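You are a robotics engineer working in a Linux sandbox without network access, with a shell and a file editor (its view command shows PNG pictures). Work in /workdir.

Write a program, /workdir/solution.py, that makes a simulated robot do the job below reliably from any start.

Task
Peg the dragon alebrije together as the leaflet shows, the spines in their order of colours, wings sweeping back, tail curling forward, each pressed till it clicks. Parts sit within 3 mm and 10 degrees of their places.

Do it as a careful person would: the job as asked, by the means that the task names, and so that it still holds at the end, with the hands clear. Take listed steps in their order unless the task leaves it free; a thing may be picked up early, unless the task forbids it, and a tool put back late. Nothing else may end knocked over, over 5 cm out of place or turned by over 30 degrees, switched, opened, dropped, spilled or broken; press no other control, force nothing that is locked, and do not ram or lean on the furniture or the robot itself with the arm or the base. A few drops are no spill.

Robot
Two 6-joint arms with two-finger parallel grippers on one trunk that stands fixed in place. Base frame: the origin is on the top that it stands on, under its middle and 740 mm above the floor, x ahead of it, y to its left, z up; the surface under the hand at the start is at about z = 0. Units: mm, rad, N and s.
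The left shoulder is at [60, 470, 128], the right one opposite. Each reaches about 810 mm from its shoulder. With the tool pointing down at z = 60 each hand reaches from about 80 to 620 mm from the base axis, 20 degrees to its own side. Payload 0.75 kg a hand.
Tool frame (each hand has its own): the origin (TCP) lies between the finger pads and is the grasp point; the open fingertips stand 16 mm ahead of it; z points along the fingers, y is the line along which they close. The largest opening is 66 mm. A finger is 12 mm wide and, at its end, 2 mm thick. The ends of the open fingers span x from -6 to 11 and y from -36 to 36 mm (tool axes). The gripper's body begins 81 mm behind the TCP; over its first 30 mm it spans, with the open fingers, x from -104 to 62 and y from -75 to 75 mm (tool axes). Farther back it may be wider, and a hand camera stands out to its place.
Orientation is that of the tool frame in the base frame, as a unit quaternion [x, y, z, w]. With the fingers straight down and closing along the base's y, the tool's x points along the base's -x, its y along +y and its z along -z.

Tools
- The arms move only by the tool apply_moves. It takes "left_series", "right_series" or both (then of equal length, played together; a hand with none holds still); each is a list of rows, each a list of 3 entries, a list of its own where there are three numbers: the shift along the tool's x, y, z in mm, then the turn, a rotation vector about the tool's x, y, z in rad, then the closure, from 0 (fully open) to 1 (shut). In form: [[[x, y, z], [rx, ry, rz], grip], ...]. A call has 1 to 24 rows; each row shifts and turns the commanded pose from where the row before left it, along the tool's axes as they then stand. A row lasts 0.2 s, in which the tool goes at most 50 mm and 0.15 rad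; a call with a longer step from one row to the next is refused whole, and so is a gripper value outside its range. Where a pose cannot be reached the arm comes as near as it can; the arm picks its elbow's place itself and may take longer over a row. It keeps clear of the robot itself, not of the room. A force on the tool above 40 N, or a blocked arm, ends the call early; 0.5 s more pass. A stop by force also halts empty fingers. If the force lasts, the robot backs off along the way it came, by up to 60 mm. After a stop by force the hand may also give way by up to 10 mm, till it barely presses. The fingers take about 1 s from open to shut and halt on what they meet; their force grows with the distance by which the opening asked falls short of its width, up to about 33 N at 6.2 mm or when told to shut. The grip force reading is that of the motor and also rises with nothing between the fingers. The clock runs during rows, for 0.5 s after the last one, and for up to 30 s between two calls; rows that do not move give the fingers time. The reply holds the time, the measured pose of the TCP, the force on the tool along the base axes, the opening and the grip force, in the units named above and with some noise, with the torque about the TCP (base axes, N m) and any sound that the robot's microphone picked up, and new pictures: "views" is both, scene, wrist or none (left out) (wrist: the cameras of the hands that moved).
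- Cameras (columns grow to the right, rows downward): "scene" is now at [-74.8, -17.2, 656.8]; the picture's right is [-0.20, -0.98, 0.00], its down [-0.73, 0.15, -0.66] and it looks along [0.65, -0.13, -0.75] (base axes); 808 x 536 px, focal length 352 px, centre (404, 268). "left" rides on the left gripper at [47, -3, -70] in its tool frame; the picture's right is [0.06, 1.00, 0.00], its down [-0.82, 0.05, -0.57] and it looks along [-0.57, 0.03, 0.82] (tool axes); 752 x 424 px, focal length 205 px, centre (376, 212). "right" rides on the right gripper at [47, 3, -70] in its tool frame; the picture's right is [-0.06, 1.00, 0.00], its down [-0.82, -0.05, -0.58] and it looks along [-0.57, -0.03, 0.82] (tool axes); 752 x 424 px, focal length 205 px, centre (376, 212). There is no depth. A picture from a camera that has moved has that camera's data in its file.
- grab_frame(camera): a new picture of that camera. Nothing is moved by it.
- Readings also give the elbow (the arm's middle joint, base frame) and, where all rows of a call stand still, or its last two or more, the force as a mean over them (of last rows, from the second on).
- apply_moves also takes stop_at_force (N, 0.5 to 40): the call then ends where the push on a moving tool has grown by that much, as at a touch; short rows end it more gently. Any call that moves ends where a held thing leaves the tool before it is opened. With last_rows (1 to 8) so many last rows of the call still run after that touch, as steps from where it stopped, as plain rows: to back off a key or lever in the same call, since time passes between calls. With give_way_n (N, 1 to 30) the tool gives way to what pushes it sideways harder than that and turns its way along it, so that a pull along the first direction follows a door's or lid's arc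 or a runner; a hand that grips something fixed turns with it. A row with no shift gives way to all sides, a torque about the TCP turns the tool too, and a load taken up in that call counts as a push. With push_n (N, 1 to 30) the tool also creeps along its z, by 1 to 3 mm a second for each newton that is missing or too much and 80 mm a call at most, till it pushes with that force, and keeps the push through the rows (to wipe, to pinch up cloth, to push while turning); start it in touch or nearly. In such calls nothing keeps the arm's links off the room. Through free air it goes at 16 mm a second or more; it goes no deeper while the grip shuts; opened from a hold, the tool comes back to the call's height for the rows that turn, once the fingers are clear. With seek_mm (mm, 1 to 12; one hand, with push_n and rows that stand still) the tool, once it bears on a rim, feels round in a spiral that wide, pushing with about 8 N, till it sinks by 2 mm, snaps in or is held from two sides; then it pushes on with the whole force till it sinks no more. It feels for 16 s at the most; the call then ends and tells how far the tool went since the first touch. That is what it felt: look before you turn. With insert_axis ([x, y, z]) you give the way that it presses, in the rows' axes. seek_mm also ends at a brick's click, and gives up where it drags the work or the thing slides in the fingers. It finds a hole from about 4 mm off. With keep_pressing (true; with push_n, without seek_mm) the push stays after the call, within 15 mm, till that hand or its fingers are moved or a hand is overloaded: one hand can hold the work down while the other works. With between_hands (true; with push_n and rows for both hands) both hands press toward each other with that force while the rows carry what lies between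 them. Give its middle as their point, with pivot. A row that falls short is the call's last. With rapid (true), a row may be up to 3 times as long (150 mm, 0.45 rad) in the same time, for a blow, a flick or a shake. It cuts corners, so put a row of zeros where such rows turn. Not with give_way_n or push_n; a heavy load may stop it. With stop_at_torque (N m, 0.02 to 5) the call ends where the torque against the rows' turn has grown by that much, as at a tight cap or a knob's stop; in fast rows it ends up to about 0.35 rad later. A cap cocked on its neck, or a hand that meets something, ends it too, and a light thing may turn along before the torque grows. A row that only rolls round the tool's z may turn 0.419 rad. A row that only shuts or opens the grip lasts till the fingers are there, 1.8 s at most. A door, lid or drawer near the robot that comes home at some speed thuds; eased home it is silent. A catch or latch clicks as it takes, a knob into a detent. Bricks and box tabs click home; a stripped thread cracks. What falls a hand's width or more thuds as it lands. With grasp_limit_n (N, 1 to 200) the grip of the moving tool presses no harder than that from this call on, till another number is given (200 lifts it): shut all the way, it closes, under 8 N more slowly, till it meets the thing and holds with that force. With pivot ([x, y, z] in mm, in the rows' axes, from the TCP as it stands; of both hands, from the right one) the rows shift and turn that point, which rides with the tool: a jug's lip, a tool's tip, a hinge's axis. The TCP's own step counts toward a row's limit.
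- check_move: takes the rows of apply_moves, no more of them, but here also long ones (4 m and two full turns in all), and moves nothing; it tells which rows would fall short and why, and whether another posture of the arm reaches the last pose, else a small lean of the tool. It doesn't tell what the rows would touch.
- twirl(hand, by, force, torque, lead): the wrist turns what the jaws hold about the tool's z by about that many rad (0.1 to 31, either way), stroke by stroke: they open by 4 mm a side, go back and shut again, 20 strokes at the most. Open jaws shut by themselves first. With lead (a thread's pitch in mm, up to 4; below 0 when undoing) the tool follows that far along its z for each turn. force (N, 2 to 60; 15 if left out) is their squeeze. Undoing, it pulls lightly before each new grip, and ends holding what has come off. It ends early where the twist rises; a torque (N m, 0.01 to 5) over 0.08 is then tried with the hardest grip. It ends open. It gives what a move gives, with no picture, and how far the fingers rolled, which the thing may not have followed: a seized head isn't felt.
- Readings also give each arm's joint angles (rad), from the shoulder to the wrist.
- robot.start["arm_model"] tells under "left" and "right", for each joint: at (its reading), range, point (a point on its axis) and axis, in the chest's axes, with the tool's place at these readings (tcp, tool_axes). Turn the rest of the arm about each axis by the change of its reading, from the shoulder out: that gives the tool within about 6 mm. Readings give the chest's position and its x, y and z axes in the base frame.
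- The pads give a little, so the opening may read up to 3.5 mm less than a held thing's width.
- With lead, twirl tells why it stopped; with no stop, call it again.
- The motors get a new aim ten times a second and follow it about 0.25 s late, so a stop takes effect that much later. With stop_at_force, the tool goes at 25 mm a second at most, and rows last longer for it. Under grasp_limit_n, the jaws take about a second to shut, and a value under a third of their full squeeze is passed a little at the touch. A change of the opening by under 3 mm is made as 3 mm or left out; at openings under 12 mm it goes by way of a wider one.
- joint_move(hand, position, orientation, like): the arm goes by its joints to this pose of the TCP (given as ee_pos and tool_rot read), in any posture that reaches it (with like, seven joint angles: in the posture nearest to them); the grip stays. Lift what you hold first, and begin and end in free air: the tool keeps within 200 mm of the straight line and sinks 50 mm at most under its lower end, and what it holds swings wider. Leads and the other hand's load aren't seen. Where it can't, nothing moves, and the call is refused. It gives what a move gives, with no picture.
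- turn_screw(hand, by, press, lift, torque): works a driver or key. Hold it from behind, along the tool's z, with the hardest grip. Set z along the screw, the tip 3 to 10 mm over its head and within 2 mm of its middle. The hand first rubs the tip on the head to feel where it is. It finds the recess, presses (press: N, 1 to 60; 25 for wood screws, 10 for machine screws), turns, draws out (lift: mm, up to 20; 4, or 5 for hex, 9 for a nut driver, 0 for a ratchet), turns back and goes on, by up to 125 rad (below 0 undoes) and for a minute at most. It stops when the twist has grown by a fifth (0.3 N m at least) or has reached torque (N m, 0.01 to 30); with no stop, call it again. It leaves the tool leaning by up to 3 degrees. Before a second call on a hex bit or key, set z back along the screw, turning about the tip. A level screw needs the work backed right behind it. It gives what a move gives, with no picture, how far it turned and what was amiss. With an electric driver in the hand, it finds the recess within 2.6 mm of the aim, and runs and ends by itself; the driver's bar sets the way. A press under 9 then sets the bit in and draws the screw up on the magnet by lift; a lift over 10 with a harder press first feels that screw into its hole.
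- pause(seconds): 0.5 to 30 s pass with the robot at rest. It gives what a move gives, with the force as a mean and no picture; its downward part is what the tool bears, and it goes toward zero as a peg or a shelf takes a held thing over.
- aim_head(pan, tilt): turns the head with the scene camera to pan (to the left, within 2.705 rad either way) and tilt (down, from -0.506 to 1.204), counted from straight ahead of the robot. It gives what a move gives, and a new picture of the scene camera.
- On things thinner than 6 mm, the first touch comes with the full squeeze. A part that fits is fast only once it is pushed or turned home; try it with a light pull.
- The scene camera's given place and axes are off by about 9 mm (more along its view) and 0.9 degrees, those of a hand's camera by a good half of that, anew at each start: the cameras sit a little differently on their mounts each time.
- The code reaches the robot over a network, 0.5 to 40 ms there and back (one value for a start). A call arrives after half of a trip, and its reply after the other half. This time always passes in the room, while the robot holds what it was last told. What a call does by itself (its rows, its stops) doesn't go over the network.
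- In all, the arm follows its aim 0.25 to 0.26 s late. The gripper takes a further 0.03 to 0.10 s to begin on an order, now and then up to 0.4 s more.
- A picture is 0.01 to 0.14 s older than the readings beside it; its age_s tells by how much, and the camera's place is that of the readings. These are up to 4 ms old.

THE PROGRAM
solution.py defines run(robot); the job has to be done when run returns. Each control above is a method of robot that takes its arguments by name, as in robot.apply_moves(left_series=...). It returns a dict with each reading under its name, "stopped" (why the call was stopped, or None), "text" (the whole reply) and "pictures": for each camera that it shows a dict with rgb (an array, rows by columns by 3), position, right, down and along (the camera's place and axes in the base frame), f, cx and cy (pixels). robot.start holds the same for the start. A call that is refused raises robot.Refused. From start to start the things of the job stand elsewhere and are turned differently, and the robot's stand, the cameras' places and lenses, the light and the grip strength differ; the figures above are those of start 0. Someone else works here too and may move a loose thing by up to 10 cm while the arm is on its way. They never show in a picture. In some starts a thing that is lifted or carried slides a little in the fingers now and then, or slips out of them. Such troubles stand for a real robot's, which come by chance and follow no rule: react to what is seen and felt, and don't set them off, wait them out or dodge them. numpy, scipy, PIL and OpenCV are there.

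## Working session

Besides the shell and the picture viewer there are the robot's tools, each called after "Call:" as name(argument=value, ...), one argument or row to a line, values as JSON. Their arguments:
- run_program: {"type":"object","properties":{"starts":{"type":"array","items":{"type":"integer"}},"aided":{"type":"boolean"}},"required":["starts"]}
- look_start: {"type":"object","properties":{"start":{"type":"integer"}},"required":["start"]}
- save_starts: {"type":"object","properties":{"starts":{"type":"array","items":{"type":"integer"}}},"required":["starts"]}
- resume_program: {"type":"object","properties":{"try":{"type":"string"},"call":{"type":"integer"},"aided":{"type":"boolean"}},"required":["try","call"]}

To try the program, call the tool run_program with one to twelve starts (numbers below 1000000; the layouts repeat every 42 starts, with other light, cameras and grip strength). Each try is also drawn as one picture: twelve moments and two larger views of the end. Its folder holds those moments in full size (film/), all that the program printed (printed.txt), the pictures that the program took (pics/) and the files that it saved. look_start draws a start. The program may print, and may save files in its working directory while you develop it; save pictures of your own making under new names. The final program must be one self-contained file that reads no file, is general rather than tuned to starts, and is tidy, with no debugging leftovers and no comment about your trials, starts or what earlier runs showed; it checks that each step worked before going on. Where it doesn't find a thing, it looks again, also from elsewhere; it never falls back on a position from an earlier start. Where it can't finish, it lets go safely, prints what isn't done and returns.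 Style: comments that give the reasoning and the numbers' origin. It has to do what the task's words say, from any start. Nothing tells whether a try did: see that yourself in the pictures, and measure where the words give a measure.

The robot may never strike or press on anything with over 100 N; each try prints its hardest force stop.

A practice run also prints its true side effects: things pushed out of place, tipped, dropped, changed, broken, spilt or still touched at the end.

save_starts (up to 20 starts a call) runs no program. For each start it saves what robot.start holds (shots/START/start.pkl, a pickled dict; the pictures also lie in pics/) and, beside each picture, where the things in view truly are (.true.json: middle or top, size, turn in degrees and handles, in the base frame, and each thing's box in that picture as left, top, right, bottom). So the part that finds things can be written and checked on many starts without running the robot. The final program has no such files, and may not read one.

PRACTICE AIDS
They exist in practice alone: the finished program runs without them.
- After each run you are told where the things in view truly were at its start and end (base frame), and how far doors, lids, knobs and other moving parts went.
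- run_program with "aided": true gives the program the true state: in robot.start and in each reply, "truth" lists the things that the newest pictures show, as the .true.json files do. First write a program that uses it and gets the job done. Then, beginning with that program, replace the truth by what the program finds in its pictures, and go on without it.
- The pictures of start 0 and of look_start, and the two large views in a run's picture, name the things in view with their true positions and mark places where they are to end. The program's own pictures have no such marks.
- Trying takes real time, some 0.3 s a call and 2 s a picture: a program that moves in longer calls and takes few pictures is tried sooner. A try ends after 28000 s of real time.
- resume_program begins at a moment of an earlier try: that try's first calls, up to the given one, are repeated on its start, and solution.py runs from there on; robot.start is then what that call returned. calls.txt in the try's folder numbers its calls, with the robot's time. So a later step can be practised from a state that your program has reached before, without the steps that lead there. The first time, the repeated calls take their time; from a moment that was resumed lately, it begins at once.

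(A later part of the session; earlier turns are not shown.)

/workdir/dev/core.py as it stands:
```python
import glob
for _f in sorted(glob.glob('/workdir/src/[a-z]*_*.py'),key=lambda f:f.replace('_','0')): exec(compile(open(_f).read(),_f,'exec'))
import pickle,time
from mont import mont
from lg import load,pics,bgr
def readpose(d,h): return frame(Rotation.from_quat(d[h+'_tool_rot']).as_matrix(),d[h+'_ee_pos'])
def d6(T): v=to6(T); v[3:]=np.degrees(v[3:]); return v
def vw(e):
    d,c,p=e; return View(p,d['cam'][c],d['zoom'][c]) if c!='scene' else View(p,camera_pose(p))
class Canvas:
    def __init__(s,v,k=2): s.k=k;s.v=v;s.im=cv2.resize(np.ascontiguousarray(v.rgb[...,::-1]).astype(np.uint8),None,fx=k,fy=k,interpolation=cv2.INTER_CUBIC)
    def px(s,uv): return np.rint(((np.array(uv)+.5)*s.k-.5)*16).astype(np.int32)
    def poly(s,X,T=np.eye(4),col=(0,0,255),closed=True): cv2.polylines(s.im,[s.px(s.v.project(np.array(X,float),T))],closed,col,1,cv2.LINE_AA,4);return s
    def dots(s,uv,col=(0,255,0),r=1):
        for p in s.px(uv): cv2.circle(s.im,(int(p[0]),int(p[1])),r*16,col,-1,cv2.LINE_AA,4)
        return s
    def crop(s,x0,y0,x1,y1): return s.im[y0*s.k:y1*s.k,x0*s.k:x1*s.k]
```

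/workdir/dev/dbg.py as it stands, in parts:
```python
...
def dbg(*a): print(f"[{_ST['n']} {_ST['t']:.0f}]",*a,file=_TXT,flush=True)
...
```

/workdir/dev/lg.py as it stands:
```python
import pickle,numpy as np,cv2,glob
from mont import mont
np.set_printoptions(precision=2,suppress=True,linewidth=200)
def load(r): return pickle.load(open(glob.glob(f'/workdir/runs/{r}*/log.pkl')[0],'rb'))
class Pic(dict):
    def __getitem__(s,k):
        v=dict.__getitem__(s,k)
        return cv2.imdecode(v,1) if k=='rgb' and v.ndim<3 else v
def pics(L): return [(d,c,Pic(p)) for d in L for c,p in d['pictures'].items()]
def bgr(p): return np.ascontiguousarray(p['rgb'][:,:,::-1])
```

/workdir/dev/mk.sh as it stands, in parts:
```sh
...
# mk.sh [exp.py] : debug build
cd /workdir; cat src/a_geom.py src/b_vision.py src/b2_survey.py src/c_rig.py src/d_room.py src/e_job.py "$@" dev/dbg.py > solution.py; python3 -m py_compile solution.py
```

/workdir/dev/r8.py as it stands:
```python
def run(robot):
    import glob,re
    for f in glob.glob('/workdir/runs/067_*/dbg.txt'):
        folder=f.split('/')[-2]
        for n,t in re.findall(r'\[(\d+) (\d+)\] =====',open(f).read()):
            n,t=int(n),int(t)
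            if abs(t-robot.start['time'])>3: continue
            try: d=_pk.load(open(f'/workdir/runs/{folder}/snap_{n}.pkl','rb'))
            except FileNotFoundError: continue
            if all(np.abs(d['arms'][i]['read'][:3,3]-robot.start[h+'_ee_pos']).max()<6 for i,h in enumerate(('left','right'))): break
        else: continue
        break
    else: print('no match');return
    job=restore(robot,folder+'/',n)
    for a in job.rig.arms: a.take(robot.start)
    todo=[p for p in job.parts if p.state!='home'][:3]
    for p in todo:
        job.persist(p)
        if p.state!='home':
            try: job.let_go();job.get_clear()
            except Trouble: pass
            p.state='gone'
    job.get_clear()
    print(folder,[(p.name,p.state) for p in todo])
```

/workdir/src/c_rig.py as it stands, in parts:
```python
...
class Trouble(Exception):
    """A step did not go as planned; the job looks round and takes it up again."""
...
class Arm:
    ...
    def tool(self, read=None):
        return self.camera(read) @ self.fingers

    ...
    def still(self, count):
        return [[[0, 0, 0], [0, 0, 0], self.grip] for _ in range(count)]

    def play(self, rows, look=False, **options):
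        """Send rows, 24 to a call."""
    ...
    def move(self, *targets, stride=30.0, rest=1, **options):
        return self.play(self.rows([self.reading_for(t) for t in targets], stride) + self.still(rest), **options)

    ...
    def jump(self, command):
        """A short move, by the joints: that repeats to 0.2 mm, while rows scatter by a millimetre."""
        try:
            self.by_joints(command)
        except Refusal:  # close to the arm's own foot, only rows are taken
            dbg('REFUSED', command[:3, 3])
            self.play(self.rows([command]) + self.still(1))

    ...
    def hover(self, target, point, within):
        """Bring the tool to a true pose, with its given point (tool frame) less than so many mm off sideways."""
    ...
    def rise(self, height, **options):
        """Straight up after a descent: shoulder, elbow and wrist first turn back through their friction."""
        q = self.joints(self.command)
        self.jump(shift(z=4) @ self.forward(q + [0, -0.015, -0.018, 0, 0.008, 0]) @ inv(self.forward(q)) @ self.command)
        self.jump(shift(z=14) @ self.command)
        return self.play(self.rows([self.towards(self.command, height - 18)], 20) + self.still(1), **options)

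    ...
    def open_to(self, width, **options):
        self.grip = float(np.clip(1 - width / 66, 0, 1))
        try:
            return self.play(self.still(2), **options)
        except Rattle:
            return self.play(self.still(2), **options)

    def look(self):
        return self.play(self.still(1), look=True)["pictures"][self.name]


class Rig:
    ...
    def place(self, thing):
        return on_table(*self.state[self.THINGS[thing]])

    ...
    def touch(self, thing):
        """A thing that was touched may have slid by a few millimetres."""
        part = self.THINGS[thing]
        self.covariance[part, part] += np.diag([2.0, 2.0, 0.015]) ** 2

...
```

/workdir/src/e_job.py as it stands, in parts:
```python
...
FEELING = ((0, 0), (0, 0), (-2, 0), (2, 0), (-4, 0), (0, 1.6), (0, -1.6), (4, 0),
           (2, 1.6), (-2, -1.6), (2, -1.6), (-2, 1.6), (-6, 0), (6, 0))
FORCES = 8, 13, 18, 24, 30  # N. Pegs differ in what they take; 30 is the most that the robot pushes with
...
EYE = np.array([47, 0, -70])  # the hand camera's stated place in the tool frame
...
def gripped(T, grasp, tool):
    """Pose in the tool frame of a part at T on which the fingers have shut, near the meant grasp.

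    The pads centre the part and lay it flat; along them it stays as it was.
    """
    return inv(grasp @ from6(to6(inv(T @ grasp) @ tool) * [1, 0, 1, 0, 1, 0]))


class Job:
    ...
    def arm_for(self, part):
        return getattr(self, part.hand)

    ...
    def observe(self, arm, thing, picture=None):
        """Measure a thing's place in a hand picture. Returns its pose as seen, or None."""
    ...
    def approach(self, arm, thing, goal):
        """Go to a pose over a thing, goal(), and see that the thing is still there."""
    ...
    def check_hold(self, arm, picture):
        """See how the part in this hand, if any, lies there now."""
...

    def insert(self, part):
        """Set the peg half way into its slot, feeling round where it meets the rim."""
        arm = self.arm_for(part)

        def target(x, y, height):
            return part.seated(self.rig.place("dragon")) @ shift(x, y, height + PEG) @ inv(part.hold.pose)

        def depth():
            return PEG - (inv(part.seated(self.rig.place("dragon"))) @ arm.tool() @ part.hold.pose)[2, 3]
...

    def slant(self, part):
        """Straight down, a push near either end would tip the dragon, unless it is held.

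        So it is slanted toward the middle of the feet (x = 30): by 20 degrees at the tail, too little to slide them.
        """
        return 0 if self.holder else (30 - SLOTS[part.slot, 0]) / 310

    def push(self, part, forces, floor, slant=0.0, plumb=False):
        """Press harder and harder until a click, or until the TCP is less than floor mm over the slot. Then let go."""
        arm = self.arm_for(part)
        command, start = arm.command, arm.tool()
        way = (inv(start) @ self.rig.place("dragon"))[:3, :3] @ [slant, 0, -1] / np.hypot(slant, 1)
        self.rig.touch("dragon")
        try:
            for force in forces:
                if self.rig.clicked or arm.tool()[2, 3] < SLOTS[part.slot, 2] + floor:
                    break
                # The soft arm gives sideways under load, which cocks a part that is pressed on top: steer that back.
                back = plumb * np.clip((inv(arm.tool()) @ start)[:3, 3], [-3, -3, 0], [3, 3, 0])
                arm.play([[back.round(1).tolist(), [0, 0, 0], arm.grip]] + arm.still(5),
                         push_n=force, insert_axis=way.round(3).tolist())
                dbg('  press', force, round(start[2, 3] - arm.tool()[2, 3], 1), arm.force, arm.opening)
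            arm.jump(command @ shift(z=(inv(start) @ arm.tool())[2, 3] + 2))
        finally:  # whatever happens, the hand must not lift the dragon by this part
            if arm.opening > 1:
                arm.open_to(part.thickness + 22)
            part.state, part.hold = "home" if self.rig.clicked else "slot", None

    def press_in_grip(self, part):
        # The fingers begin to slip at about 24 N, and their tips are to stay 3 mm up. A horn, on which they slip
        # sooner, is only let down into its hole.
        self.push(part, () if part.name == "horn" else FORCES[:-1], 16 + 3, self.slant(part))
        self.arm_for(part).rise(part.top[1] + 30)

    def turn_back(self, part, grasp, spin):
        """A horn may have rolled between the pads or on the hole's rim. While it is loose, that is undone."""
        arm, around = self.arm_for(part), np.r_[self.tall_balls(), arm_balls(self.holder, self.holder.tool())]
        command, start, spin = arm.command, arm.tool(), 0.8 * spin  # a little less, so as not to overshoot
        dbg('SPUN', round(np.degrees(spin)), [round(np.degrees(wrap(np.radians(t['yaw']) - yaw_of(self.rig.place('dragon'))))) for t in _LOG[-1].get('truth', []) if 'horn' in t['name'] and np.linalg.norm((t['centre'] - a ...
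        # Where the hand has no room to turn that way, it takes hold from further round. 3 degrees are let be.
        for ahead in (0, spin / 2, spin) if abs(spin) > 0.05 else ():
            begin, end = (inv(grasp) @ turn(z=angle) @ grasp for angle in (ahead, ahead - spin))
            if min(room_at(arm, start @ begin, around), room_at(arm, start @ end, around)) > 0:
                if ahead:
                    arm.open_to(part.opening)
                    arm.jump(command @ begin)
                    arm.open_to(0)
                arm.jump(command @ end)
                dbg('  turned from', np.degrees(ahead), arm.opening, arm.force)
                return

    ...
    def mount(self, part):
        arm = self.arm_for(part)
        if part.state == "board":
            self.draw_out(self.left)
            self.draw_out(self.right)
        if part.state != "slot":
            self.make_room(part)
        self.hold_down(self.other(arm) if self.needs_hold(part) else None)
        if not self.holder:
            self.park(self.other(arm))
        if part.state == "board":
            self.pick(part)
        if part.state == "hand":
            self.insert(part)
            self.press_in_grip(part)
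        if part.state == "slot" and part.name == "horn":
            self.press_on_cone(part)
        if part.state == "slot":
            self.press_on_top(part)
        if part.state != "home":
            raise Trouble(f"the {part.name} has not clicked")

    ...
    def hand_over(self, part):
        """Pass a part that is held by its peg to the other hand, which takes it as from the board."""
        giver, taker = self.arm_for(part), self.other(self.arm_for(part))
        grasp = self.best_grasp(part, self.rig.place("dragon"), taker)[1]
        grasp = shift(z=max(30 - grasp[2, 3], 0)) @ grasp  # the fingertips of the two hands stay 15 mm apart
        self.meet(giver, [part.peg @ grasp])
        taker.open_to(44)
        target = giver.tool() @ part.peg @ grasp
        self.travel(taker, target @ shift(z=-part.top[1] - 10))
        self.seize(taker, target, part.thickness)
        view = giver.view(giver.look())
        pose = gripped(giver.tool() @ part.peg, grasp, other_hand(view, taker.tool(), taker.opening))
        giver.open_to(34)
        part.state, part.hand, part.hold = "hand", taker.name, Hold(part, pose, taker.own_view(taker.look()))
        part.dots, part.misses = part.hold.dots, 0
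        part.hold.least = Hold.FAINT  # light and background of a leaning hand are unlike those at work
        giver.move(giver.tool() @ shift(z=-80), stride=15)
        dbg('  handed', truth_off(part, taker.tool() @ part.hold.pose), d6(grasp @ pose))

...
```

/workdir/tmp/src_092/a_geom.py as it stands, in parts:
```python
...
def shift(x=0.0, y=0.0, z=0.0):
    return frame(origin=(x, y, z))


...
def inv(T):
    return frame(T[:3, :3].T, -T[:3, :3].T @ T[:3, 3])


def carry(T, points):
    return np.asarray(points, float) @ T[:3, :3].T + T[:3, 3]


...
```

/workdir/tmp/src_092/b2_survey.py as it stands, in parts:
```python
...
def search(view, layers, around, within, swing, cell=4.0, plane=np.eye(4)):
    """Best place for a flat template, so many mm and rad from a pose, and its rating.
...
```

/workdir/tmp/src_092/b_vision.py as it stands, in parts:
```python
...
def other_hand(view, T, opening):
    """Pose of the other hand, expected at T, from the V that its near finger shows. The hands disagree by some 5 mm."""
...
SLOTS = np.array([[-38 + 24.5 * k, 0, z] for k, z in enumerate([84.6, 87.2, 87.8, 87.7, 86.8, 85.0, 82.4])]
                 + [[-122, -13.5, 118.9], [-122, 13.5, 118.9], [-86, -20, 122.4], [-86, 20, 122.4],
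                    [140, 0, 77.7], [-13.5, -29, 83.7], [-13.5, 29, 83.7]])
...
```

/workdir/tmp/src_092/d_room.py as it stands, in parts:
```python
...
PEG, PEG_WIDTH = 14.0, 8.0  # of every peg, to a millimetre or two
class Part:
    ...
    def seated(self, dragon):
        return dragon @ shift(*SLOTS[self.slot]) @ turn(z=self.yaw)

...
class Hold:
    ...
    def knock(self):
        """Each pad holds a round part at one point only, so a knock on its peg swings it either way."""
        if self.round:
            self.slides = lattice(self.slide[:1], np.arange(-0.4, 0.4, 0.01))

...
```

```bash
cd /workdir && ls runs | tail -12 && f=$(ls -d runs/099*) && head -c 3500 $f/dbg.txt; cat dev/h2.py | head -40
```

```text
092_start1070
092_start1071
092_start1072
092_start1073
092_start1074
093_start1074
094_start1074
095_start1074
096_start1074
097_start1010
098_start1047
099_start1048
[448 0] ===== tail board
[448 0] room tail -30
[452 670] SLIDE right -143.0 [1, 5] [170.91  70.65] 131.44640700570093
[452 670]   travel left [288.74 463.66 299.63] room 47 0
[454 678]   travel right [254.95 -68.77 181.48] room 68 0
[456 685] PIC 0 right
[456 685] right dragon innov [-0.05  1.42 -0.09  0.02  0.   -1.07] True -> [175.01  48.6  122.89]
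[461 690]   hover [[-0.3, -0.6, -10.5], [-0.8, 0.3, 0.0]] [-0.22  0.21  0.25]
[462 692] dragon grip 45.5 [1.   0.38 4.86]
[463 694] REPLY stopped in row 4 (right hand): the held thing left the tool; the commanded pose is now the measured one ['stopped in row 4 (right hand): the held thing left the tool; the commanded pose is now the measured one']
[464 695] slid [-2.17  4.41] [ 4.06  1.17 -3.02  0.44 -0.07  0.59] [ -6.6 -10.8  -2.4] 42.2
[469 701] PIC 1 right
[469 701] right dragon innov [-1.16  0.88  0.02  0.04 -0.05  0.09] True -> [172.43  67.98 130.14]
[469 701] slid off by [-3.01  0.63  0.    0.    0.   -1.31]
[469 701] room tail -30
[469 701] SLIDE left 132.0 [6] [239.86 -13.  ] 160.13300733110177
[469 701]   travel right [ 289.69 -467.83  298.29] room 83 0
[471 710]   travel left [ 83.4  170.36 149.13] room 101 0
[472 714] PIC 2 left
[472 714] left dragon innov [-0.08 -0.27  0.19  0.04  0.19  0.  ] True -> [172.35  68.3  130.12]
[475 718]   hover [[-0.1, -0.4, 0.0]] [ 0.07 -0.06  0.02]
[476 719] dragon grip 51.6 [-0.57  1.23  2.77]
[477 724] slid [ 1.03 -5.9 ] [ 2.98  5.19  5.73 -0.82  0.34 -0.08] [-2.  11.2 -0.5] 51.0
[482 730] PIC 3 left
[482 730] left dragon innov [-1.8   5.69 -0.33  0.01  0.03 -2.73] True -> [238.4  -15.95 157.75]
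[482 730] slid off by [ 0.37  3.28  0.    0.    0.   -2.39]
[482 730] room tail 17
[482 730]   travel left [288.7  463.7  299.64] room 83 0
[484 737]   travel right [ 208.65 -320.7   164.86] room 109 0
[485 740] PIC 4 right
[485 740] right right board innov [-0.38  1.42  0.57 -0.04  0.02  0.02] True -> [ 220.21 -259.63 -126.25]
[487 742] PIC 5 right
[487 742] right right board innov [-0.45  0.98  0.18  0.03 -0.01 -0.08] True -> [ 220.58 -259.77 -126.22]
[493 747]   hover [[0.5, 1.7, 1.3], [0.0, -1.0, 0.1], [-0.5, 0.7, -0.3]] [-0.23  0.18  0.15]
[494 748] PIC 6 right
[494 748] closed 11.1 [ 0.61 -0.51  5.78] [ 0.37 -0.28  0.71  0.14 -0.15  0.64]
[498 752] PIC 7 right
[498 752]   held 0.98 [0. 0.] [ 0. -0.  0.] 11.1
[498 752]   board 40 0
[498 752] right right board innov [-1.33  1.07  0.2   0.    0.02  0.17] True -> [ 222.08 -259.42 -126.05]
[498 752]   travel right [174.75   8.06 191.44] room 94 0
[499 757] PIC 8 right
[499 757]   held 0.81 [8.5 0. ] [ 0.  -8.5  0. ] 11.1
[499 757] right dragon innov [-1.06  1.4  -0.4  -0.    0.09  0.11] True -> [238.49 -16.77 157.82]
[501 761] PIC 9 right
[501 761]   held 0.81 [8.5 0. ] [ 0.  -8.5  0. ] 11.1
[501 761] right dragon innov [-0.63  1.69 -0.45 -0.02  0.06 -0.03] True -> [238.51 -17.2  157.86]
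[509 768]   hover [[-1.2, 1.3, 8.5], [0.8, 0.8, 3.6], [-1.1, -0.5, 0.7], [0.5, -0.1, -0.2]] [ 0.   -0.21 -0.25]
[513 771] PECK tail (0, 0) 2 [-4.18  1.91  2.2   3.91  3.5   6.21  3.8   6.61  4.4 ]
[514 772] PIC 10 right
[514 772]     truth 5 [-0.191, -0.004, 0.982] [('body', 62.0, 0), ('wing', 56.0, 3), ('wing', 56.0, 3), ('tail', 136.0, 4)] tcp [144.8   0.8 131.6] F [  5. -13.   7.]
[514 772]   press 5 -0.3 [ 0.49 13.48  7.37] 11.1
[521 780] PIC 11 right
[521 780] right dragon innov [-0.08  0.54 -0.33 -0.02  0.06  0.13] True -> [238.23 -17.72 157.98]
[528 787]   hover [[-3.8, 0.3, 0.0], [1.5, 0.5, -0.1], [0.5, 0.5, -0.from core import *
import sys,re,os
def episodes(globs,names):
    out=[]
    for g in globs:
      for f in sorted(glob.glob(f'/workdir/runs/{g}')):
        cache=f+'/ep_'+names+'.pkl'
        if os.path.exists(cache): out+=pickle.load(open(cache,'rb'));continue
        L={}
        for d in pickle.load(open(f+'/log.pkl','rb')):
            if d['pictures']: L[d['n']]=d
        name='';cur=None;E=[]
        for l in open(f+'/dbg.txt'):
            if not l.startswith('['): continue
            try: n=int(l[1:].split()[0])
            except: continue
            if '=====' in l: name=l.split('=====')[1].split()[0]
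            if name not in names.split(','): continue
            def pk(n):
                d=L[n];c=list(d['pictures'])[0];return dict(p=d['pictures'][c],pose=inv(d['tool'][c])@d['cam'][c],zoom=d['zoom'][c],tool=d['tool'][c],state=d['state'])
            if ' closed ' in l and n in L: cur=dict(run=f.split('/')[-1],name=name,ref=pk(n),seq=[],truth=None);E.append(cur)
            if ' held ' in l and cur and n in L:
                v=[float(x) for x in re.findall(r'-?\d+\.?\d*(?:e-?\d+)?',l.split('held')[1])];cur['seq'].append((pk(n),v))
            if 'PECK' in l and cur and cur['seq']:
                x=float(re.search(r'\((-?[\d.]+),',l).group(1));cur['truth']=cur['seq'][-1][1][3]-x;cur['np']=cur.get('np',0)+1
        pickle.dump(E,open(cache,'wb'));out+=E
    return out
def V(k): return View({**k['p'],'rgb':cv2.imdecode(k['p']['rgb'],1)},k['pose'],k['zoom'])
def setup(e):
    part=[p for p in leaflet_steps() if p.name.startswith(e['name'])][0]
    B=on_table(*e['ref']['state'][-3:]) if part.board=='right board' else on_table(*e['ref']['state'][-6:-3])
    g=min(part.grasps,key=lambda g:abs(wrap(yaw_of(part.standing(B)@g)-yaw_of(e['ref']['tool']))))
    return part,g
if __name__=='__main__':
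    errs=[]
    for e in episodes(sys.argv[2:],sys.argv[1]):
        if e['truth'] is None: continue
        part,g=setup(e);h=Hold(part,inv(g),V(e['ref']));o=[];t=time.time()
        for k,v in e['seq']:
            q=h.follow(V(k));tip=carry(inv(h.first)@h.pose,[0,0,-14])
```

```bash
cd /workdir && python3 - <<'P'
f='src/e_job.py';s=open(f).read()
old=s[s.index("    def insert(self, part):"):s.index("    def slant(self, part):")]
new='''    def depth(self, part):
        """How far the peg of a held part reaches into its slot."""
        T = inv(part.seated(self.rig.place("dragon"))) @ self.arm_for(part).tool() @ part.hold.pose
        return PEG - T[2, 3]

    def insert(self, part):
        """Set the peg into its slot, feeling round where it meets the rim, press it there and let go."""
        arm = self.arm_for(part)

        def target(x, y, height):
            return part.seated(self.rig.place("dragon")) @ shift(x, y, height + PEG) @ inv(part.hold.pose)

        # Where the camera would look past an end of the dragon, the first look is taken from nearer its middle.
        eye = carry(inv(self.rig.place("dragon")) @ target(0, 0, 0), EYE)[0]
        self.approach(arm, "dragon", lambda: target(np.clip(eye, -140, 130) - eye, 0, 64))
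        arm.move(target(0, 0, 55), target(0, 0, 24), stride=20)
        for x, y in FEELING:
            picture = arm.look()
            self.check_hold(arm, picture)
            self.observe(arm, "dragon", picture)
            arm.hover(target(x, y, 4), carry(part.hold.pose, [0, 0, -PEG]), 0.55)
            step, free = self.depth(part) - 3.5, min(arm.force[2], 5)
            log = [self.depth(part)]  # dbg(
            # The rim stops the tip at a depth of about 1 mm; friction alone may hold the arm up too.
            for _ in range(7):
                arm.jump(shift(z=step) @ arm.command)
                step, depth = -2, self.depth(part)
                log += [depth, arm.force[2]]  # dbg(
                if depth > 6.5 or arm.force[2] > free + (4 if depth < 4 else 8):
                    break
            dbg('PECK', part.name, (x, y), round(free), np.array(log))
            self.rig.touch("dragon")
            if depth > 6.5 or self.rig.clicked:
                # The fingers begin to slip at about 24 N, and their tips are to stay 3 mm up. A horn, on which
                # they slip sooner, is only let down into its hole.
                self.push(part, () if part.name == "horn" else FORCES[:-1], 16 + 3, self.slant(part))
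            if part.state != "hand":
                part.misses = 0
                arm.rise(part.top[1] + 30)
                return
            part.hold.knock()
            arm.rise(25)
        part.misses += 1
        raise Trouble(f"the {part.name} did not find its slot")

'''
s=s.replace(old,new)
old=s[s.index("    def push(self, part, forces"):s.index("    def turn_back(self")]
new='''    def push(self, part, forces, floor, slant=0.0, plumb=False):
        """Press harder and harder until a click, or until the TCP is less than floor mm over the slot. Then let go.

        A top-heavy part that has swung in the fingers can seem half way in while it stands on the rim. In the slot,
        the lightest push takes a peg over 10 mm deep; where it does not, the part stays in the hand.
        """
        arm, on_rim = self.arm_for(part), False
        command, start = arm.command, arm.tool()
        way = (inv(start) @ self.rig.place("dragon"))[:3, :3] @ [slant, 0, -1] / np.hypot(slant, 1)
        self.rig.touch("dragon")
        try:
            for force in forces:
                if on_rim or self.rig.clicked or arm.tool()[2, 3] < SLOTS[part.slot, 2] + floor:
                    break
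                # The soft arm gives sideways under load, which cocks a part that is pressed on top: steer that back.
                back = plumb * np.clip((inv(arm.tool()) @ start)[:3, 3], [-3, -3, 0], [3, 3, 0])
                arm.play([[back.round(1).tolist(), [0, 0, 0], arm.grip]] + arm.still(5),
                         push_n=force, insert_axis=way.round(3).tolist())
                dbg('  press', force, round(start[2, 3] - arm.tool()[2, 3], 1), arm.force, arm.opening, part.held and round(self.depth(part), 1))
                on_rim = part.held and part.lean > 0 and not self.rig.clicked and self.depth(part) < 8.5
            arm.jump(command @ shift(z=(inv(start) @ arm.tool())[2, 3] + 2))
        finally:  # whatever happens, the hand must not lift the dragon by a part that is in its slot
            if not on_rim:
                if arm.opening > 1:
                    arm.open_to(part.thickness + 22)
                part.state, part.hold = "home" if self.rig.clicked else "slot", None

'''
s=s.replace(old,new)
s=s.replace('''            self.insert(part)
            self.press_in_grip(part)
''','''            self.insert(part)
''')
open(f,'w').write(s)
P
grep -n "press_in_grip" -r src dev/*.py | head; bash dev/mk.sh dev/r8.py && echo ok; cat dev/dp.py | head -30
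```

```text
dev/r1.py:15:Job.press_in_grip=pig
dev/r3.py:13:    Job.press_in_grip=pig
dev/r5.py:13:    Job.press_in_grip=pig
dev/x8.py:13:Job.press_in_grip=_pig
ok
import glob,re,sys,numpy as np,collections
R=collections.defaultdict(list)
for g in sys.argv[1:]:
  for f in sorted(glob.glob(f'/workdir/runs/{g}*/dbg.txt')):
    if '067_start1048' in f or '067_start1042' in f: continue
    L=open(f).readlines()
    for i,l in enumerate(L):
        m=re.search(r'PECK (.*?) \(.*\) \S+ \[(.*)\]',l)
        if not m: continue
        v=[float(x) for x in m[2].split()];d=v[-2];out=[];snap=None
        for k in L[i+1:i+9]:
            p=re.search(r'press (\d+) (\S+) ',k)
            if p: out.append(round(d+float(p[2]),1))
            elif 'snap' in k: snap=len(out)
            else: break
        if out: R[m[1].split()[-1]].append((out[0],out,snap,round(d,1),f.split('/')[-2]))
for k,v in R.items():
    print(k,len(v),np.percentile([x[0] for x in v],(1,5,50,95,99)).round(1))
    for x in sorted(v,key=lambda x:x[0])[:7]: print('  ',x[1:])
```

Call:
resume_program(
  try="067_start1048",
  call=448,
  aided=true,
)

```text
start 1048: the program ran to its end; ended at 1127 s after 312 calls; force stops 0; side effects: none; picture: runs/100_start1048/film.png
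truly, at the start (base frame, mm): dragon body middle [232.0, 41.0, 62.0], turned 147.0 degrees; red spine middle [263.0, 423.0, 28.0], turned -100.0 degrees; orange spine middle [199.0, 408.0, 31.0], turned -100.0 degrees; yellow spine middle [246.0, 324.0, 34.0], turned -100.0 degrees; green spine middle [182.0, 310.0, 35.0], turned -100.0 degrees; blue spine middle [208.0, 458.0, 34.0], turned -100.0 degrees; purple spine middle [254.0, 373.0, 31.0], turned -100.0 degrees; pink spine middle [191.0, 359.0, 28.0], turned -100.0 degrees; white horn middle [177.0, -262.0, 34.0], turned -126.0 degrees; yellow ear middle [235.0, -180.0, 39.0], turned -126.0 degrees; orange wing middle [249.0, -230.0, 56.0], turned -126.0 degrees; white horn middle [148.0, -302.0, 34.0], turned -126.0 degrees; yellow ear middle [206.0, -221.0, 39.0], turned -126.0 degrees; orange wing middle [281.0, -253.0, 56.0], turned -126.0 degrees; green tail middle [205.0, -334.0, 63.0], turned -126.0 degrees; spine drying board middle [225.0, 379.0, 9.0], turned -100.0 degrees
truly, at the end (base frame, mm): dragon body middle [225.0, -15.0, 62.0], turned 159.0 degrees; red spine middle [260.0, -29.0, 96.0], turned 159.0 degrees; orange spine middle [237.0, -20.0, 101.0], turned 159.0 degrees; yellow spine middle [214.0, -11.0, 104.0], turned 159.0 degrees; green spine middle [191.0, -2.0, 105.0], turned 159.0 degrees; blue spine middle [168.0, 6.0, 103.0], turned 159.0 degrees; purple spine middle [145.0, 15.0, 99.0], turned 159.0 degrees; pink spine middle [122.0, 24.0, 94.0], turned 159.0 degrees; white horn middle [333.0, -71.0, 137.0], turned 161.0 degrees; yellow ear middle [297.0, -64.0, 145.0], turned 159.0 degrees; orange wing middle [219.0, 18.0, 125.0], turned 159.0 degrees; white horn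 middle [343.0, -46.0, 137.0], turned 161.0 degrees; yellow ear middle [312.0, -27.0, 145.0], turned 159.0 degrees; orange wing middle [199.0, -37.0, 125.0], turned 159.0 degrees; green tail middle [80.0, 40.0, 124.0], turned 160.0 degrees; spine drying board middle [242.0, 378.0, 9.0], turned -100.0 degrees
tail: the tail has shifted in the fingers
tail: the left fingers have missed
tail: the tail has shifted in the fingers
067_start1048 [('tail', 'home'), ('wing', 'home'), ('wing', 'home')]
```

```bash
cd /workdir && grep -E "held|PECK|press|TROUBLE|=====|snap|seized|handed|examined" runs/100_start1048/dbg.txt | cut -c1-170 | head -70
```

```text
[448 0] ===== tail board
[464 694] REPLY stopped in row 3 (right hand): the held thing left the tool; the commanded pose is now the measured one ['stopped in row 3 (right hand): the held thing le
[495 748]   held 0.83 [0.5  2.87] [-1.87 -0.2   2.86] 11.1
[496 753]   held 0.68 [0.5  8.02] [-5.2   0.56  8.02] 10.8
[498 757]   held 0.42 [0.5  8.02] [-5.2   0.56  8.02] 10.8
[498 757] TROUBLE the tail has shifted in the fingers
[498 757] ===== tail hand
[504 777]   examined c[304.  -4. 284.] off[0.4 0.2 1.2] tilt 43/43 yaw 172/171.0 [-10.97  -0.76  38.16 177.9   -0.23  26.93]
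[519 798] seized left 11.1 [ 0.92 -0.88  3.42] [ 1.2  -0.46  4.57  0.06 -0.01 -1.32]
[521 801] TROUBLE the left fingers have missed
[521 801] ===== tail askew
[526 818]   examined c[306.  -4. 283.] off[1.  0.1 0.4] tilt 43/43 yaw 172/172.0 [-10.46  -0.89  38.21 177.81  -0.08  26.44]
[541 838] seized left 7.9 [ 1.07 -0.5   3.89] [-1.43 -0.84  3.9   0.32  0.02  0.01]
[555 860] seized right 11.2 [0.14 7.13 5.1 ] [ 0.82 -0.6   1.66  0.36 -0.19 -0.58]
[559 865]   handed c[163. -35. 319.] off[ 2.7 -1.7  5.2] tilt 45/46 yaw 150/150.0 [ 0.42 -0.    6.41 -0.   -0.16 -0.  ]
[561 871]   held 0.96 [-0.5  0. ] [0.  0.5 0. ] 11.2
[563 875]   held 0.92 [-1.    1.72] [-0.95  1.15  1.72] 11.1
[568 880] PECK tail (0, 0) 5 [-4.52 -3.16 14.5 ]
[572 883]   held 0.52 [-1.    1.72] [-0.95  1.15  1.72] 11.2
[577 887] PECK tail (0, 0) 5 [-3.45 -2.67 15.6 ]
[581 890]   held 0.38 [-1.    1.72] [-0.95  1.15  1.72] 11.2
[586 895] PECK tail (-2, 0) 4 [-4.09 -2.72 16.7 ]
[590 898]   held 0.14 [-1.    1.72] [-0.95  1.15  1.72] 11.2
[590 898] TROUBLE the tail has shifted in the fingers
[590 898] ===== tail hand
[596 918]   examined c[310. -10. 290.] off[0.2 0.5 0.7] tilt 44/42 yaw 179/179.0 [  -5.5    -0.93   31.78 -179.7    -0.05   -9.75]
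[612 942] seized left 6.0 [-2.04  6.84 -0.25] [-5.93 -0.04  6.95  0.04 -0.82 -0.12]
[630 968] seized right 11.3 [6.84 8.45 4.81] [ 1.22  1.47  1.   -0.07 -0.03 -0.3 ]
[634 972]   handed c[223. -48. 323.] off[ 1.1 -1.4  3. ] tilt 44/46 yaw -136/-136.0 [ 1.95 -0.    5.9  -0.   -0.06  0.  ]
[637 984]   held 0.97 [0. 0.] [-0. -0.  0.] 11.2
[639 987]   held 0.95 [0. 0.] [-0. -0.  0.] 11.2
[646 994] PECK tail (0, 0) 5 [-3.54 -3.36 15.8 ]
[650 997]   held 0.72 [3. 0.] [-0. -3.  0.] 11.1
[661 1006] PECK tail (0, 0) 4 [-5.55 -0.27 13.9 ]
[665 1009]   held 0.74 [3. 0.] [-0. -3.  0.] 11.1
[668 1013] PECK tail (-2, 0) 4 [-4.3  -0.51 14.5 ]
[672 1016]   held 0.69 [3. 0.] [-0. -3.  0.] 11.2
[681 1024] PECK tail (2, 0) 4 [-3.96  4.55  2.8   5.85  2.8   7.44  4.1 ]
[682 1025]   press 8 4.5 [-0.56  8.68 11.54] 11.1 11.9
[683 1027]   press 13 5.0 [-1.24  9.99 15.22] 11.1 12.4
[684 1029]   press 18 5.2 [-1.92  7.35 20.  ] 11.2 12.7
[685 1030] REPLY None ['heard: snap']
[685 1030]   press 24 10.3 [-4.2   7.52 23.64] 11.3 17.7
[690 1036] ===== wing board
[703 1052]   held 0.98 [0. 0.] [ 0. -0.  0.] 5.9
[704 1056]   held 0.89 [0.5 0. ] [-0.  -0.5  0. ] 5.9
[706 1059]   held 0.89 [0.5 0. ] [-0.  -0.5  0. ] 5.9
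[714 1066] PECK wing (0, 0) 4 [-3.34  1.46  4.1   3.16  3.5   5.86  3.9   7.46  3.4 ]
[715 1068]   press 8 4.0 [ 1.88  2.34 11.25] 5.9 11.4
[716 1069]   press 13 4.1 [ 1.83  1.62 15.74] 5.9 11.5
[717 1071]   press 18 4.2 [ 0.98 -1.2  20.61] 5.9 11.6
[718 1073] REPLY None ['heard: snap']
[718 1073]   press 24 5.6 [ 0.44 -3.6  26.48] 5.9 13.0
[723 1078] ===== wing board
[734 1092]   held 0.97 [0. 0.] [-0. -0.  0.] 5.9
[735 1097]   held 0.81 [1.5  3.44] [-2.25 -1.43  3.44] 5.9
[737 1100]   held 0.8 [0.5  4.01] [-2.62 -0.4   4.01] 5.9
[750 1110] PECK wing (0, 0) 3 [-2.77  2.83  2.7   5.03  3.2   7.03  2.7 ]
[751 1112]   press 8 4.5 [ 6.58 12.    6.88] 5.9 11.5
[752 1114]   press 13 4.5 [ 4.29  4.87 14.18] 5.9 11.6
[753 1116]   press 18 4.7 [ 2.73 -0.15 19.74] 6.0 11.7
[754 1117] REPLY None ['heard: snap']
[754 1117]   press 24 5.7 [ 2.39 -1.74 25.96] 6.1 12.7
```

```bash
cd /workdir && python3 - <<'P'
import glob,re
for f in sorted(glob.glob('runs/*/dbg.txt')):
    n=int(f.split('/')[1][:3])
    if n<80: continue
    L=open(f).readlines()
    for i,l in enumerate(L):
        if ' handed ' not in l: continue
        out=[re.search(r'off\[.*?\]',l)[0] if 'off[' in l else '?']
        last=None
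        for k in L[i+1:]:
            if '=====' in k or 'handed' in k: break
            m=re.search(r'PECK (.*?) (\(.*\)) \S+ \[(.*)\]',k)
            if m:
                v=[float(x) for x in m[3].split()];last=v[-2];out.append(f'{m[1].split()[-1]}{m[2]}:{last:.1f}')
            p=re.search(r'press 8 (\S+) ',k)
            if p and last is not None: out.append(f'->{last+float(p[1]):.1f}');last=None
        print(f.split('/')[1],' '.join(out)[:150])
P
sed -n '/^def other_hand/,/^def \|^class /p' src/b_vision.py src/d_room.py | head -40; grep -n "def truth_off" -A12 dev/dbg.py
```

```text
083_start1041 off[-0.   0.  -1.4] wing(0, 0):-1.4 wing(0, 0):8.2 ->10.4
084_start1048 off[-0.5 -0.5  0.4]
086_start1044 off[-1.3  2.2 -1. ] wing(0, 0):7.7 ->13.4
087_start1041 off[ 0.4  0.1 -0.5] wing(0, 0):7.6 ->9.9
088_start1046 off[ 4.5 -0.4  2.2] tail(0, 0):-0.1 tail(0, 0):-0.7 tail(-2, 0):-1.8 tail(2, 0):7.8 ->11.5
088_start1046 off[-4.3  0.7  1.8] wing(0, 0):-2.3 wing(0, 0):-2.1 wing(-2, 0):7.2 ->9.7
089_start1047 off[-1.1  3.6 -6.6]
089_start1047 off[-1.8 -2.3 -1.8] wing(0, 0):7.6 ->8.5
089_start1047 off[-0.3 -3.7  2.9]
090_start1047 off[0.9 0.3 1.8] tail(0, 0):-1.7 tail(0, 0):-1.1 tail(-2, 0):7.5 ->9.7
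090_start1047 off[-1.7 -0.4 -0.7] wing(0, 0):7.8 ->9.3
091_start1047 off[ 2.7 -2.9  0.4] tail(0, 0):9.1 ->14.5
091_start1047 off[-0.6  2.3 -1.6] wing(0, 0):-1.4 wing(0, 0):7.9 ->9.4
091_start1047 off[ 2.1  2.  -2.2]
091_start1047 off[ 1.7 -1.4 -0.6] wing(0, 0):7.9 ->9.9
099_start1048 off[ 0.6 -0.3 -3.3] wing(0, 0):3.2 wing(0, 0):7.8 ->10.8
100_start1048 off[ 2.7 -1.7  5.2] tail(0, 0):-3.2 tail(0, 0):-2.7 tail(-2, 0):-2.7
100_start1048 off[ 1.1 -1.4  3. ] tail(0, 0):-3.4 tail(0, 0):-0.3 tail(-2, 0):-0.5 tail(2, 0):7.4 ->11.9
def other_hand(view, T, opening):
    """Pose of the other hand, expected at T, from the V that its near finger shows. The hands disagree by some 5 mm."""
    half = (FINGER[[4, 3]] + [0, opening / 2, 0]) * [1, np.sign(carry(inv(T), view.pose[:3, 3])[1]), 1]
    corners = np.r_[half, [4.5, 0, 0] + half[::-1] * [-1, 1, 1]]
    edges = [(0.9 * a + 0.1 * b, 0.1 * a + 0.9 * b, corners.mean(0)) for a, b in zip(corners, corners[1:])]
    shifts = np.insert(lattice(*[np.arange(-10, 10.1, 0.5)] * 2), 1, 0, axis=1)
    rating = rate_fingers(view, T, edges, shifts, 1.5)
    dbg('  finger', rating.max(), shifts[rating > rating.max() - 0.2].mean(0), shifts[rating > rating.max() - 0.2].std(0))
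    return T @ shift(*shifts[rating > rating.max() - 0.2].mean(0)) if rating.max() > 1.8 else T


def find_fingers(shots):
49:def truth_off(part,T):
50-    """error of the estimated box centre in the part's axes (est - true), and tilts"""
51-    r=np.r_[part.rim,[[0,0,-PEG]]];c=carry(T,(r.min(0)+r.max(0))/2)
52-    for d in _LOG[::-1][:8]:
53-        ts=[t for t in d.get('truth') or [] if part.name in t['name'] and 'board' not in t['name'] and np.linalg.norm(t['centre']-c)<60]
54-        if ts:
55-            t=min(ts,key=lambda t:np.linalg.norm(t['centre']-c))
56-            return f"c{c.round()} off{((c-t['centre'])@T[:3,:3]).round(1)} tilt {np.degrees(np.arccos(T[2,2])):.0f}/{t['tilt']} yaw {np.degrees(yaw_of(T)):.0f}/{t['yaw']}"
57-    return f'c{c.round()} no truth'
```

```bash
cd /workdir && python3 - <<'P'
f='src/e_job.py';s=open(f).read()
s=s.replace("and self.depth(part) < 8.5","and self.depth(part) < 8")
old='''        pose = gripped(giver.tool() @ part.peg, grasp, other_hand(view, taker.tool(), taker.opening))
        giver.open_to(34)
'''
new='''        pose = gripped(giver.tool() @ part.peg, grasp, other_hand(view, taker.tool(), taker.opening))
        pose = pose @ shift(z=-2)  # known to about 3 mm; a peg that hangs lower than thought would knock on the rim
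        giver.open_to(34)
'''
assert old in s
s=s.replace(old,new)
open(f,'w').write(s)
P
bash dev/mk.sh dev/r8.py dev/x3.py dev/inj.py && cat dev/x3.py | head -30
```

```text
FAULTS={11:('drop',0.5,200),12:('swing',20,3),13:('swing',25,5)}
```

Call:
resume_program(
  try="067_start1046",
  call=444,
  aided=true,
)

```text
start 1046: the program ran to its end; ended at 1255 s after 350 calls; force stops 0; side effects: none; picture: runs/101_start1046/film.png
truly, at the start (base frame, mm): dragon body middle [314.0, 95.0, 62.0], turned -161.0 degrees; red spine middle [295.0, 435.0, 28.0], turned -54.0 degrees; orange spine middle [262.0, 379.0, 31.0], turned -54.0 degrees; yellow spine middle [355.0, 355.0, 34.0], turned -54.0 degrees; green spine middle [321.0, 299.0, 35.0], turned -54.0 degrees; blue spine middle [232.0, 420.0, 34.0], turned -54.0 degrees; purple spine middle [325.0, 395.0, 31.0], turned -54.0 degrees; pink spine middle [292.0, 339.0, 28.0], turned -54.0 degrees; white horn middle [237.0, -349.0, 34.0], turned -67.0 degrees; yellow ear middle [198.0, -257.0, 39.0], turned -67.0 degrees; orange wing middle [248.0, -271.0, 56.0], turned -67.0 degrees; white horn middle [256.0, -395.0, 34.0], turned -67.0 degrees; yellow ear middle [218.0, -303.0, 39.0], turned -67.0 degrees; orange wing middle [284.0, -256.0, 56.0], turned -67.0 degrees; green tail middle [313.0, -363.0, 63.0], turned -67.0 degrees; spine drying board middle [301.0, 377.0, 9.0], turned -54.0 degrees
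truly, at the end (base frame, mm): dragon body middle [296.0, -84.0, 62.0], turned 155.0 degrees; red spine middle [329.0, -101.0, 96.0], turned 155.0 degrees; orange spine middle [307.0, -90.0, 101.0], turned 155.0 degrees; yellow spine middle [285.0, -80.0, 104.0], turned 155.0 degrees; green spine middle [263.0, -69.0, 105.0], turned 155.0 degrees; blue spine middle [241.0, -58.0, 103.0], turned 155.0 degrees; purple spine middle [219.0, -48.0, 99.0], turned 154.0 degrees; pink spine middle [197.0, -37.0, 94.0], turned 155.0 degrees; white horn middle [399.0, -149.0, 137.0], turned 158.0 degrees; yellow ear middle [364.0, -139.0, 145.0], turned 155.0 degrees; orange wing middle [293.0, -51.0, 125.0], turned 155.0 degrees; white horn middle [411.0, -125.0, 137.0], turned 158.0 degrees; yellow ear middle [381.0, -103.0, 145.0], turned 155.0 degrees; orange wing middle [268.0, -104.0, 125.0], turned 154.0 degrees; green tail middle [256.0, -252.0, 33.0], turned -69.0 degrees; spine drying board middle [303.0, 377.0, 9.0], turned -52.0 degrees
tail: the tail has slipped out
tail: the tail is not between the fingers
tail: the tail is not between the fingers
tail: the tail is not between the fingers
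tail: the tail is not between the fingers
tail: the tail is not between the fingers
tail: the tail is not between the fingers
tail: the tail is not between the fingers
wing: the wing has shifted in the fingers
wing: the wing has shifted in the fingers
wing: the wing is not made out
067_start1046 [('tail', 'gone'), ('wing', 'home'), ('wing', 'home')]
```

```bash
cd /workdir && grep -E "PIC|fallen|hull|TROUBLE|=====|INJ|room|lies|width" runs/101_start1046/dbg.txt | grep -v travel | cut -c1-140 | sed -n 1,60p
```

```text
[444 0] ===== tail board
[444 0] room tail 29
[451 689] PIC 0 right
[453 692] PIC 1 right
[458 696] PIC 2 right
[462 700] PIC 3 right
[463 703] INJECT ('drop', 0.5, 200)
[466 707] PIC 4 right
[468 715] PIC 5 right
[468 715] TROUBLE the tail has slipped out
[468 715] ===== tail lost
[471 722] PIC 6 scene
[471 722] fallen None 0.05 [ 268 -228   10]
[473 726] PIC 7 right
[473 726] fallen right board 0.0 [  20 -760   10]
[475 730] PIC 8 right
[475 730] fallen dragon 0.06 [ 256 -228   10]
[478 739] PIC 9 left
[478 739] fallen dragon 0.02 [ 248 -244   10]
[478 739] room tail 29
[481 748] PIC 10 right
[483 751] PIC 11 right
[486 754] PIC 12 right
[487 755] TROUBLE the tail is not between the fingers
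[487 755] ===== tail board
[489 760] PIC 13 scene
[489 760] room tail 29
[491 765] PIC 14 right
[493 767] PIC 15 right
[496 770] PIC 16 right
[497 772] TROUBLE the tail is not between the fingers
[497 772] ===== tail board
[499 777] PIC 17 scene
[499 777] fallen None 0.05 [ 268 -232   10]
[501 781] PIC 18 right
[501 781] fallen right board 0.0 [  20 -760   10]
[503 784] PIC 19 right
[503 784] fallen dragon 0.05 [ 256 -224   10]
[506 793] PIC 20 left
[506 793] fallen dragon 0.04 [ 248 -244   10]
[506 793] room tail 29
[509 802] PIC 21 right
[511 804] PIC 22 right
[514 807] PIC 23 right
[515 808] TROUBLE the tail is not between the fingers
[515 808] ===== tail board
[517 814] PIC 24 scene
[517 814] room tail 29
[519 818] PIC 25 right
[521 821] PIC 26 right
[524 824] PIC 27 right
[525 825] TROUBLE the tail is not between the fingers
[525 825] ===== tail board
[527 830] PIC 28 scene
[527 830] fallen None 0.04 [ 268 -228   10]
[529 834] PIC 29 right
[529 834] fallen right board 0.0 [  20 -760   10]
[531 838] PIC 30 right
[531 838] fallen dragon 0.06 [ 252 -224   10]
[534 846] PIC 31 left
```

```bash
cd /workdir && sed -n '/^class Face/,/^def placed/p' src/d_room.py; cat dev/sh.py
```

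```text
class Face:
    """A picture in which a part shows its face: lying on the table, or held up by the other hand."""

    def __init__(self, view, part, known):
        cues = Cues(view)
        own = cues.paper if part.colour == "white" else cues.paint * ramp(cues.hue_off(HUES[part.colour]), 18, 10)
        own = cv2.morphologyEx(np.float32(own), cv2.MORPH_CLOSE, np.ones((3, 3)))  # over the small dots
        self.view, self.part = view, part
        self.map = np.maximum(own, np.float32(0.3 * (1 - cues.lit)))  # the black fingers may hide it
        ahead = carry(inv(view.pose), known[:, :3])[:, 2]
        far = ahead > 4 * known[:, 3]  # a nearer ball, such as the head's own pole, does not show as a circle
        for (u, v), radius in zip(view.project(known[far, :3]), view.f * known[far, 3] / ahead[far]):
            cv2.circle(self.map, (int(u), int(v)), int(radius), 0, -1)  # the known things bear the same colours
        self.map = cv2.GaussianBlur(self.map, (0, 0), 1)
        self.rim = part.rim[::15]
        along = np.roll(self.rim, -1, 0) - np.roll(self.rim, 1, 0)
        self.outward = np.cross(along, [0, 1, 0]) / np.linalg.norm(along, axis=1, keepdims=True)

    def blot(self):
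        """Rating and place of the plainest patch of the part's colour and size, anywhere on the table."""
        spots = np.mgrid[20:700:4, -760:760:4, 10:11][..., 0].transpose(1, 2, 0)
        uv, size = self.view.project(spots), self.part.top[1] / 20
        own = np.float32((self.view.sample(uv, self.map) > 0.5) & self.view.holds(uv))
        rating = ndimage.gaussian_filter(own, size) - ndimage.gaussian_filter(own, 3 * size)
        best = np.unravel_index(rating.argmax(), rating.shape)
        return rating[best], spots[best]

    def find(self, plane, within, swing=np.pi):
        """Rating and rough pose of the part in a plane, so many mm and rad from lying as in Part.flat.

        Where any turn is allowed, either face may be up.
        """
        found = []
        for lying in [self.part.flat, turn(x=np.pi) @ self.part.flat][:1 + (swing == np.pi)]:
            inside, outside = (carry(lying, np.concatenate([self.rim + d * self.outward for d in offsets]))[:, :2]
                               for offsets in ((-2, -5), (3, 7)))
            layers = [(self.map, 0, inside, 1), (self.map, 0, outside, -1)]
            rating, T = search(self.view, layers, np.eye(4), within, swing, np.clip(within / 50, 1.5, 4), plane)
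            found.append((rating, plane @ T @ lying))
        return max(found, key=lambda pair: pair[0])

    def rating(self, T):
        """How much more of the colour lies just inside the outline than just outside it."""
        eye = carry(inv(T), self.view.pose[:3, 3])
        # Where the narrow side shows, the outline is that of the far face.
        near = np.sign(eye[1]) * np.tanh(-np.sum(self.outward * (eye - self.rim), axis=1) / 5)
        edge = self.rim + np.outer(near, [0, self.part.thickness / 2, 0])
        uv = self.view.project(edge[:, None] + np.array([-3, -1, 1, 3])[:, None] * self.outward[:, None], T)
        return np.mean(self.view.sample(uv, self.map) @ [0.5, 0.5, -0.5, -0.5] * self.view.holds(uv).all(1))


def hull(faces, around, balls):
    """The points of a 3 mm grid, near a place and outside the balls, that show the part's colour in all pictures."""
    points = np.mgrid[-75:76:3, -75:76:3, 2:110:3].reshape(3, 51, -1).transpose(1, 2, 0) + [*around[:2], 0]
    shown = True
    for face in faces:
        uv = face.view.project(points)
        shown = shown & (face.view.sample(uv, face.map) > 0.5) & face.view.holds(uv)
    points = points[shown]
    return points[np.all(np.linalg.norm(points[:, None] - balls[:, :3], axis=2) > balls[:, 3] + 4, axis=1)]


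def fit_faces(faces, plane, within, heights, swing=np.pi):
    """Pose of a part that lies at one of some heights over a plane, from the last picture and then from all.

    A single picture tells little of distance and tilt, so with that alone the part is kept close to the plane.
    """
    def rating(T):
        return np.mean([face.rating(T) for face in faces])

    T = max((faces[-1].find(plane @ shift(z=height), within, swing)[1] for height in heights), key=rating)
    spread = np.array([4, 4, 4, 0.1, 0.1, 0.1] if len(faces) > 1 else [4, 1, 4, 0.015, 0.1, 0.015])

    def misfit(v):
        pose = T @ from6(v * spread)
        in_table = max(faces[0].part.thickness / 2 - 1 - carry(pose, faces[0].rim)[:, 2].min(), 0)
        return 0.005 * v @ v + 0.05 * in_table - rating(pose)

    best = minimize(misfit, np.zeros(6), method="Nelder-Mead",
                    options={"initial_simplex": np.r_[np.zeros((1, 6)), np.eye(6)], "xatol": 0.02})
    T = T @ from6(best.x * spread)
    dbg('  faces', [round(float(face.rating(T)), 2) for face in faces], best.x * spread)
    if rating(T) < 0.25:
        raise Trouble(f"the {faces[0].part.name} is not made out")
    return T


# ---------------------------------------------------------------------------
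# The room, as balls (x, y, z, radius), and the hand, as boxes
# ---------------------------------------------------------------------------


def placed(T, balls):
# sh.py run cols width crop(x0,y0,x1,y1|-) ids...
from lg import *
import sys
P=pics(load(sys.argv[1]));ids=[int(a) for a in sys.argv[5:]]
c=None if sys.argv[4]=='-' else [int(a) for a in sys.argv[4].split(',')]
mont([bgr(P[i][2])[c[1]:c[3],c[0]:c[2]] if c else bgr(P[i][2]) for i in ids],int(sys.argv[2]),int(sys.argv[3]),'/workdir/tmp/m.png',ids)
```

```bash
cd /workdir/dev && python3 sh.py 101_start1046 2 750 - 6 7 8 9 2>&1 | tail -2
```

```text
(no output)
```

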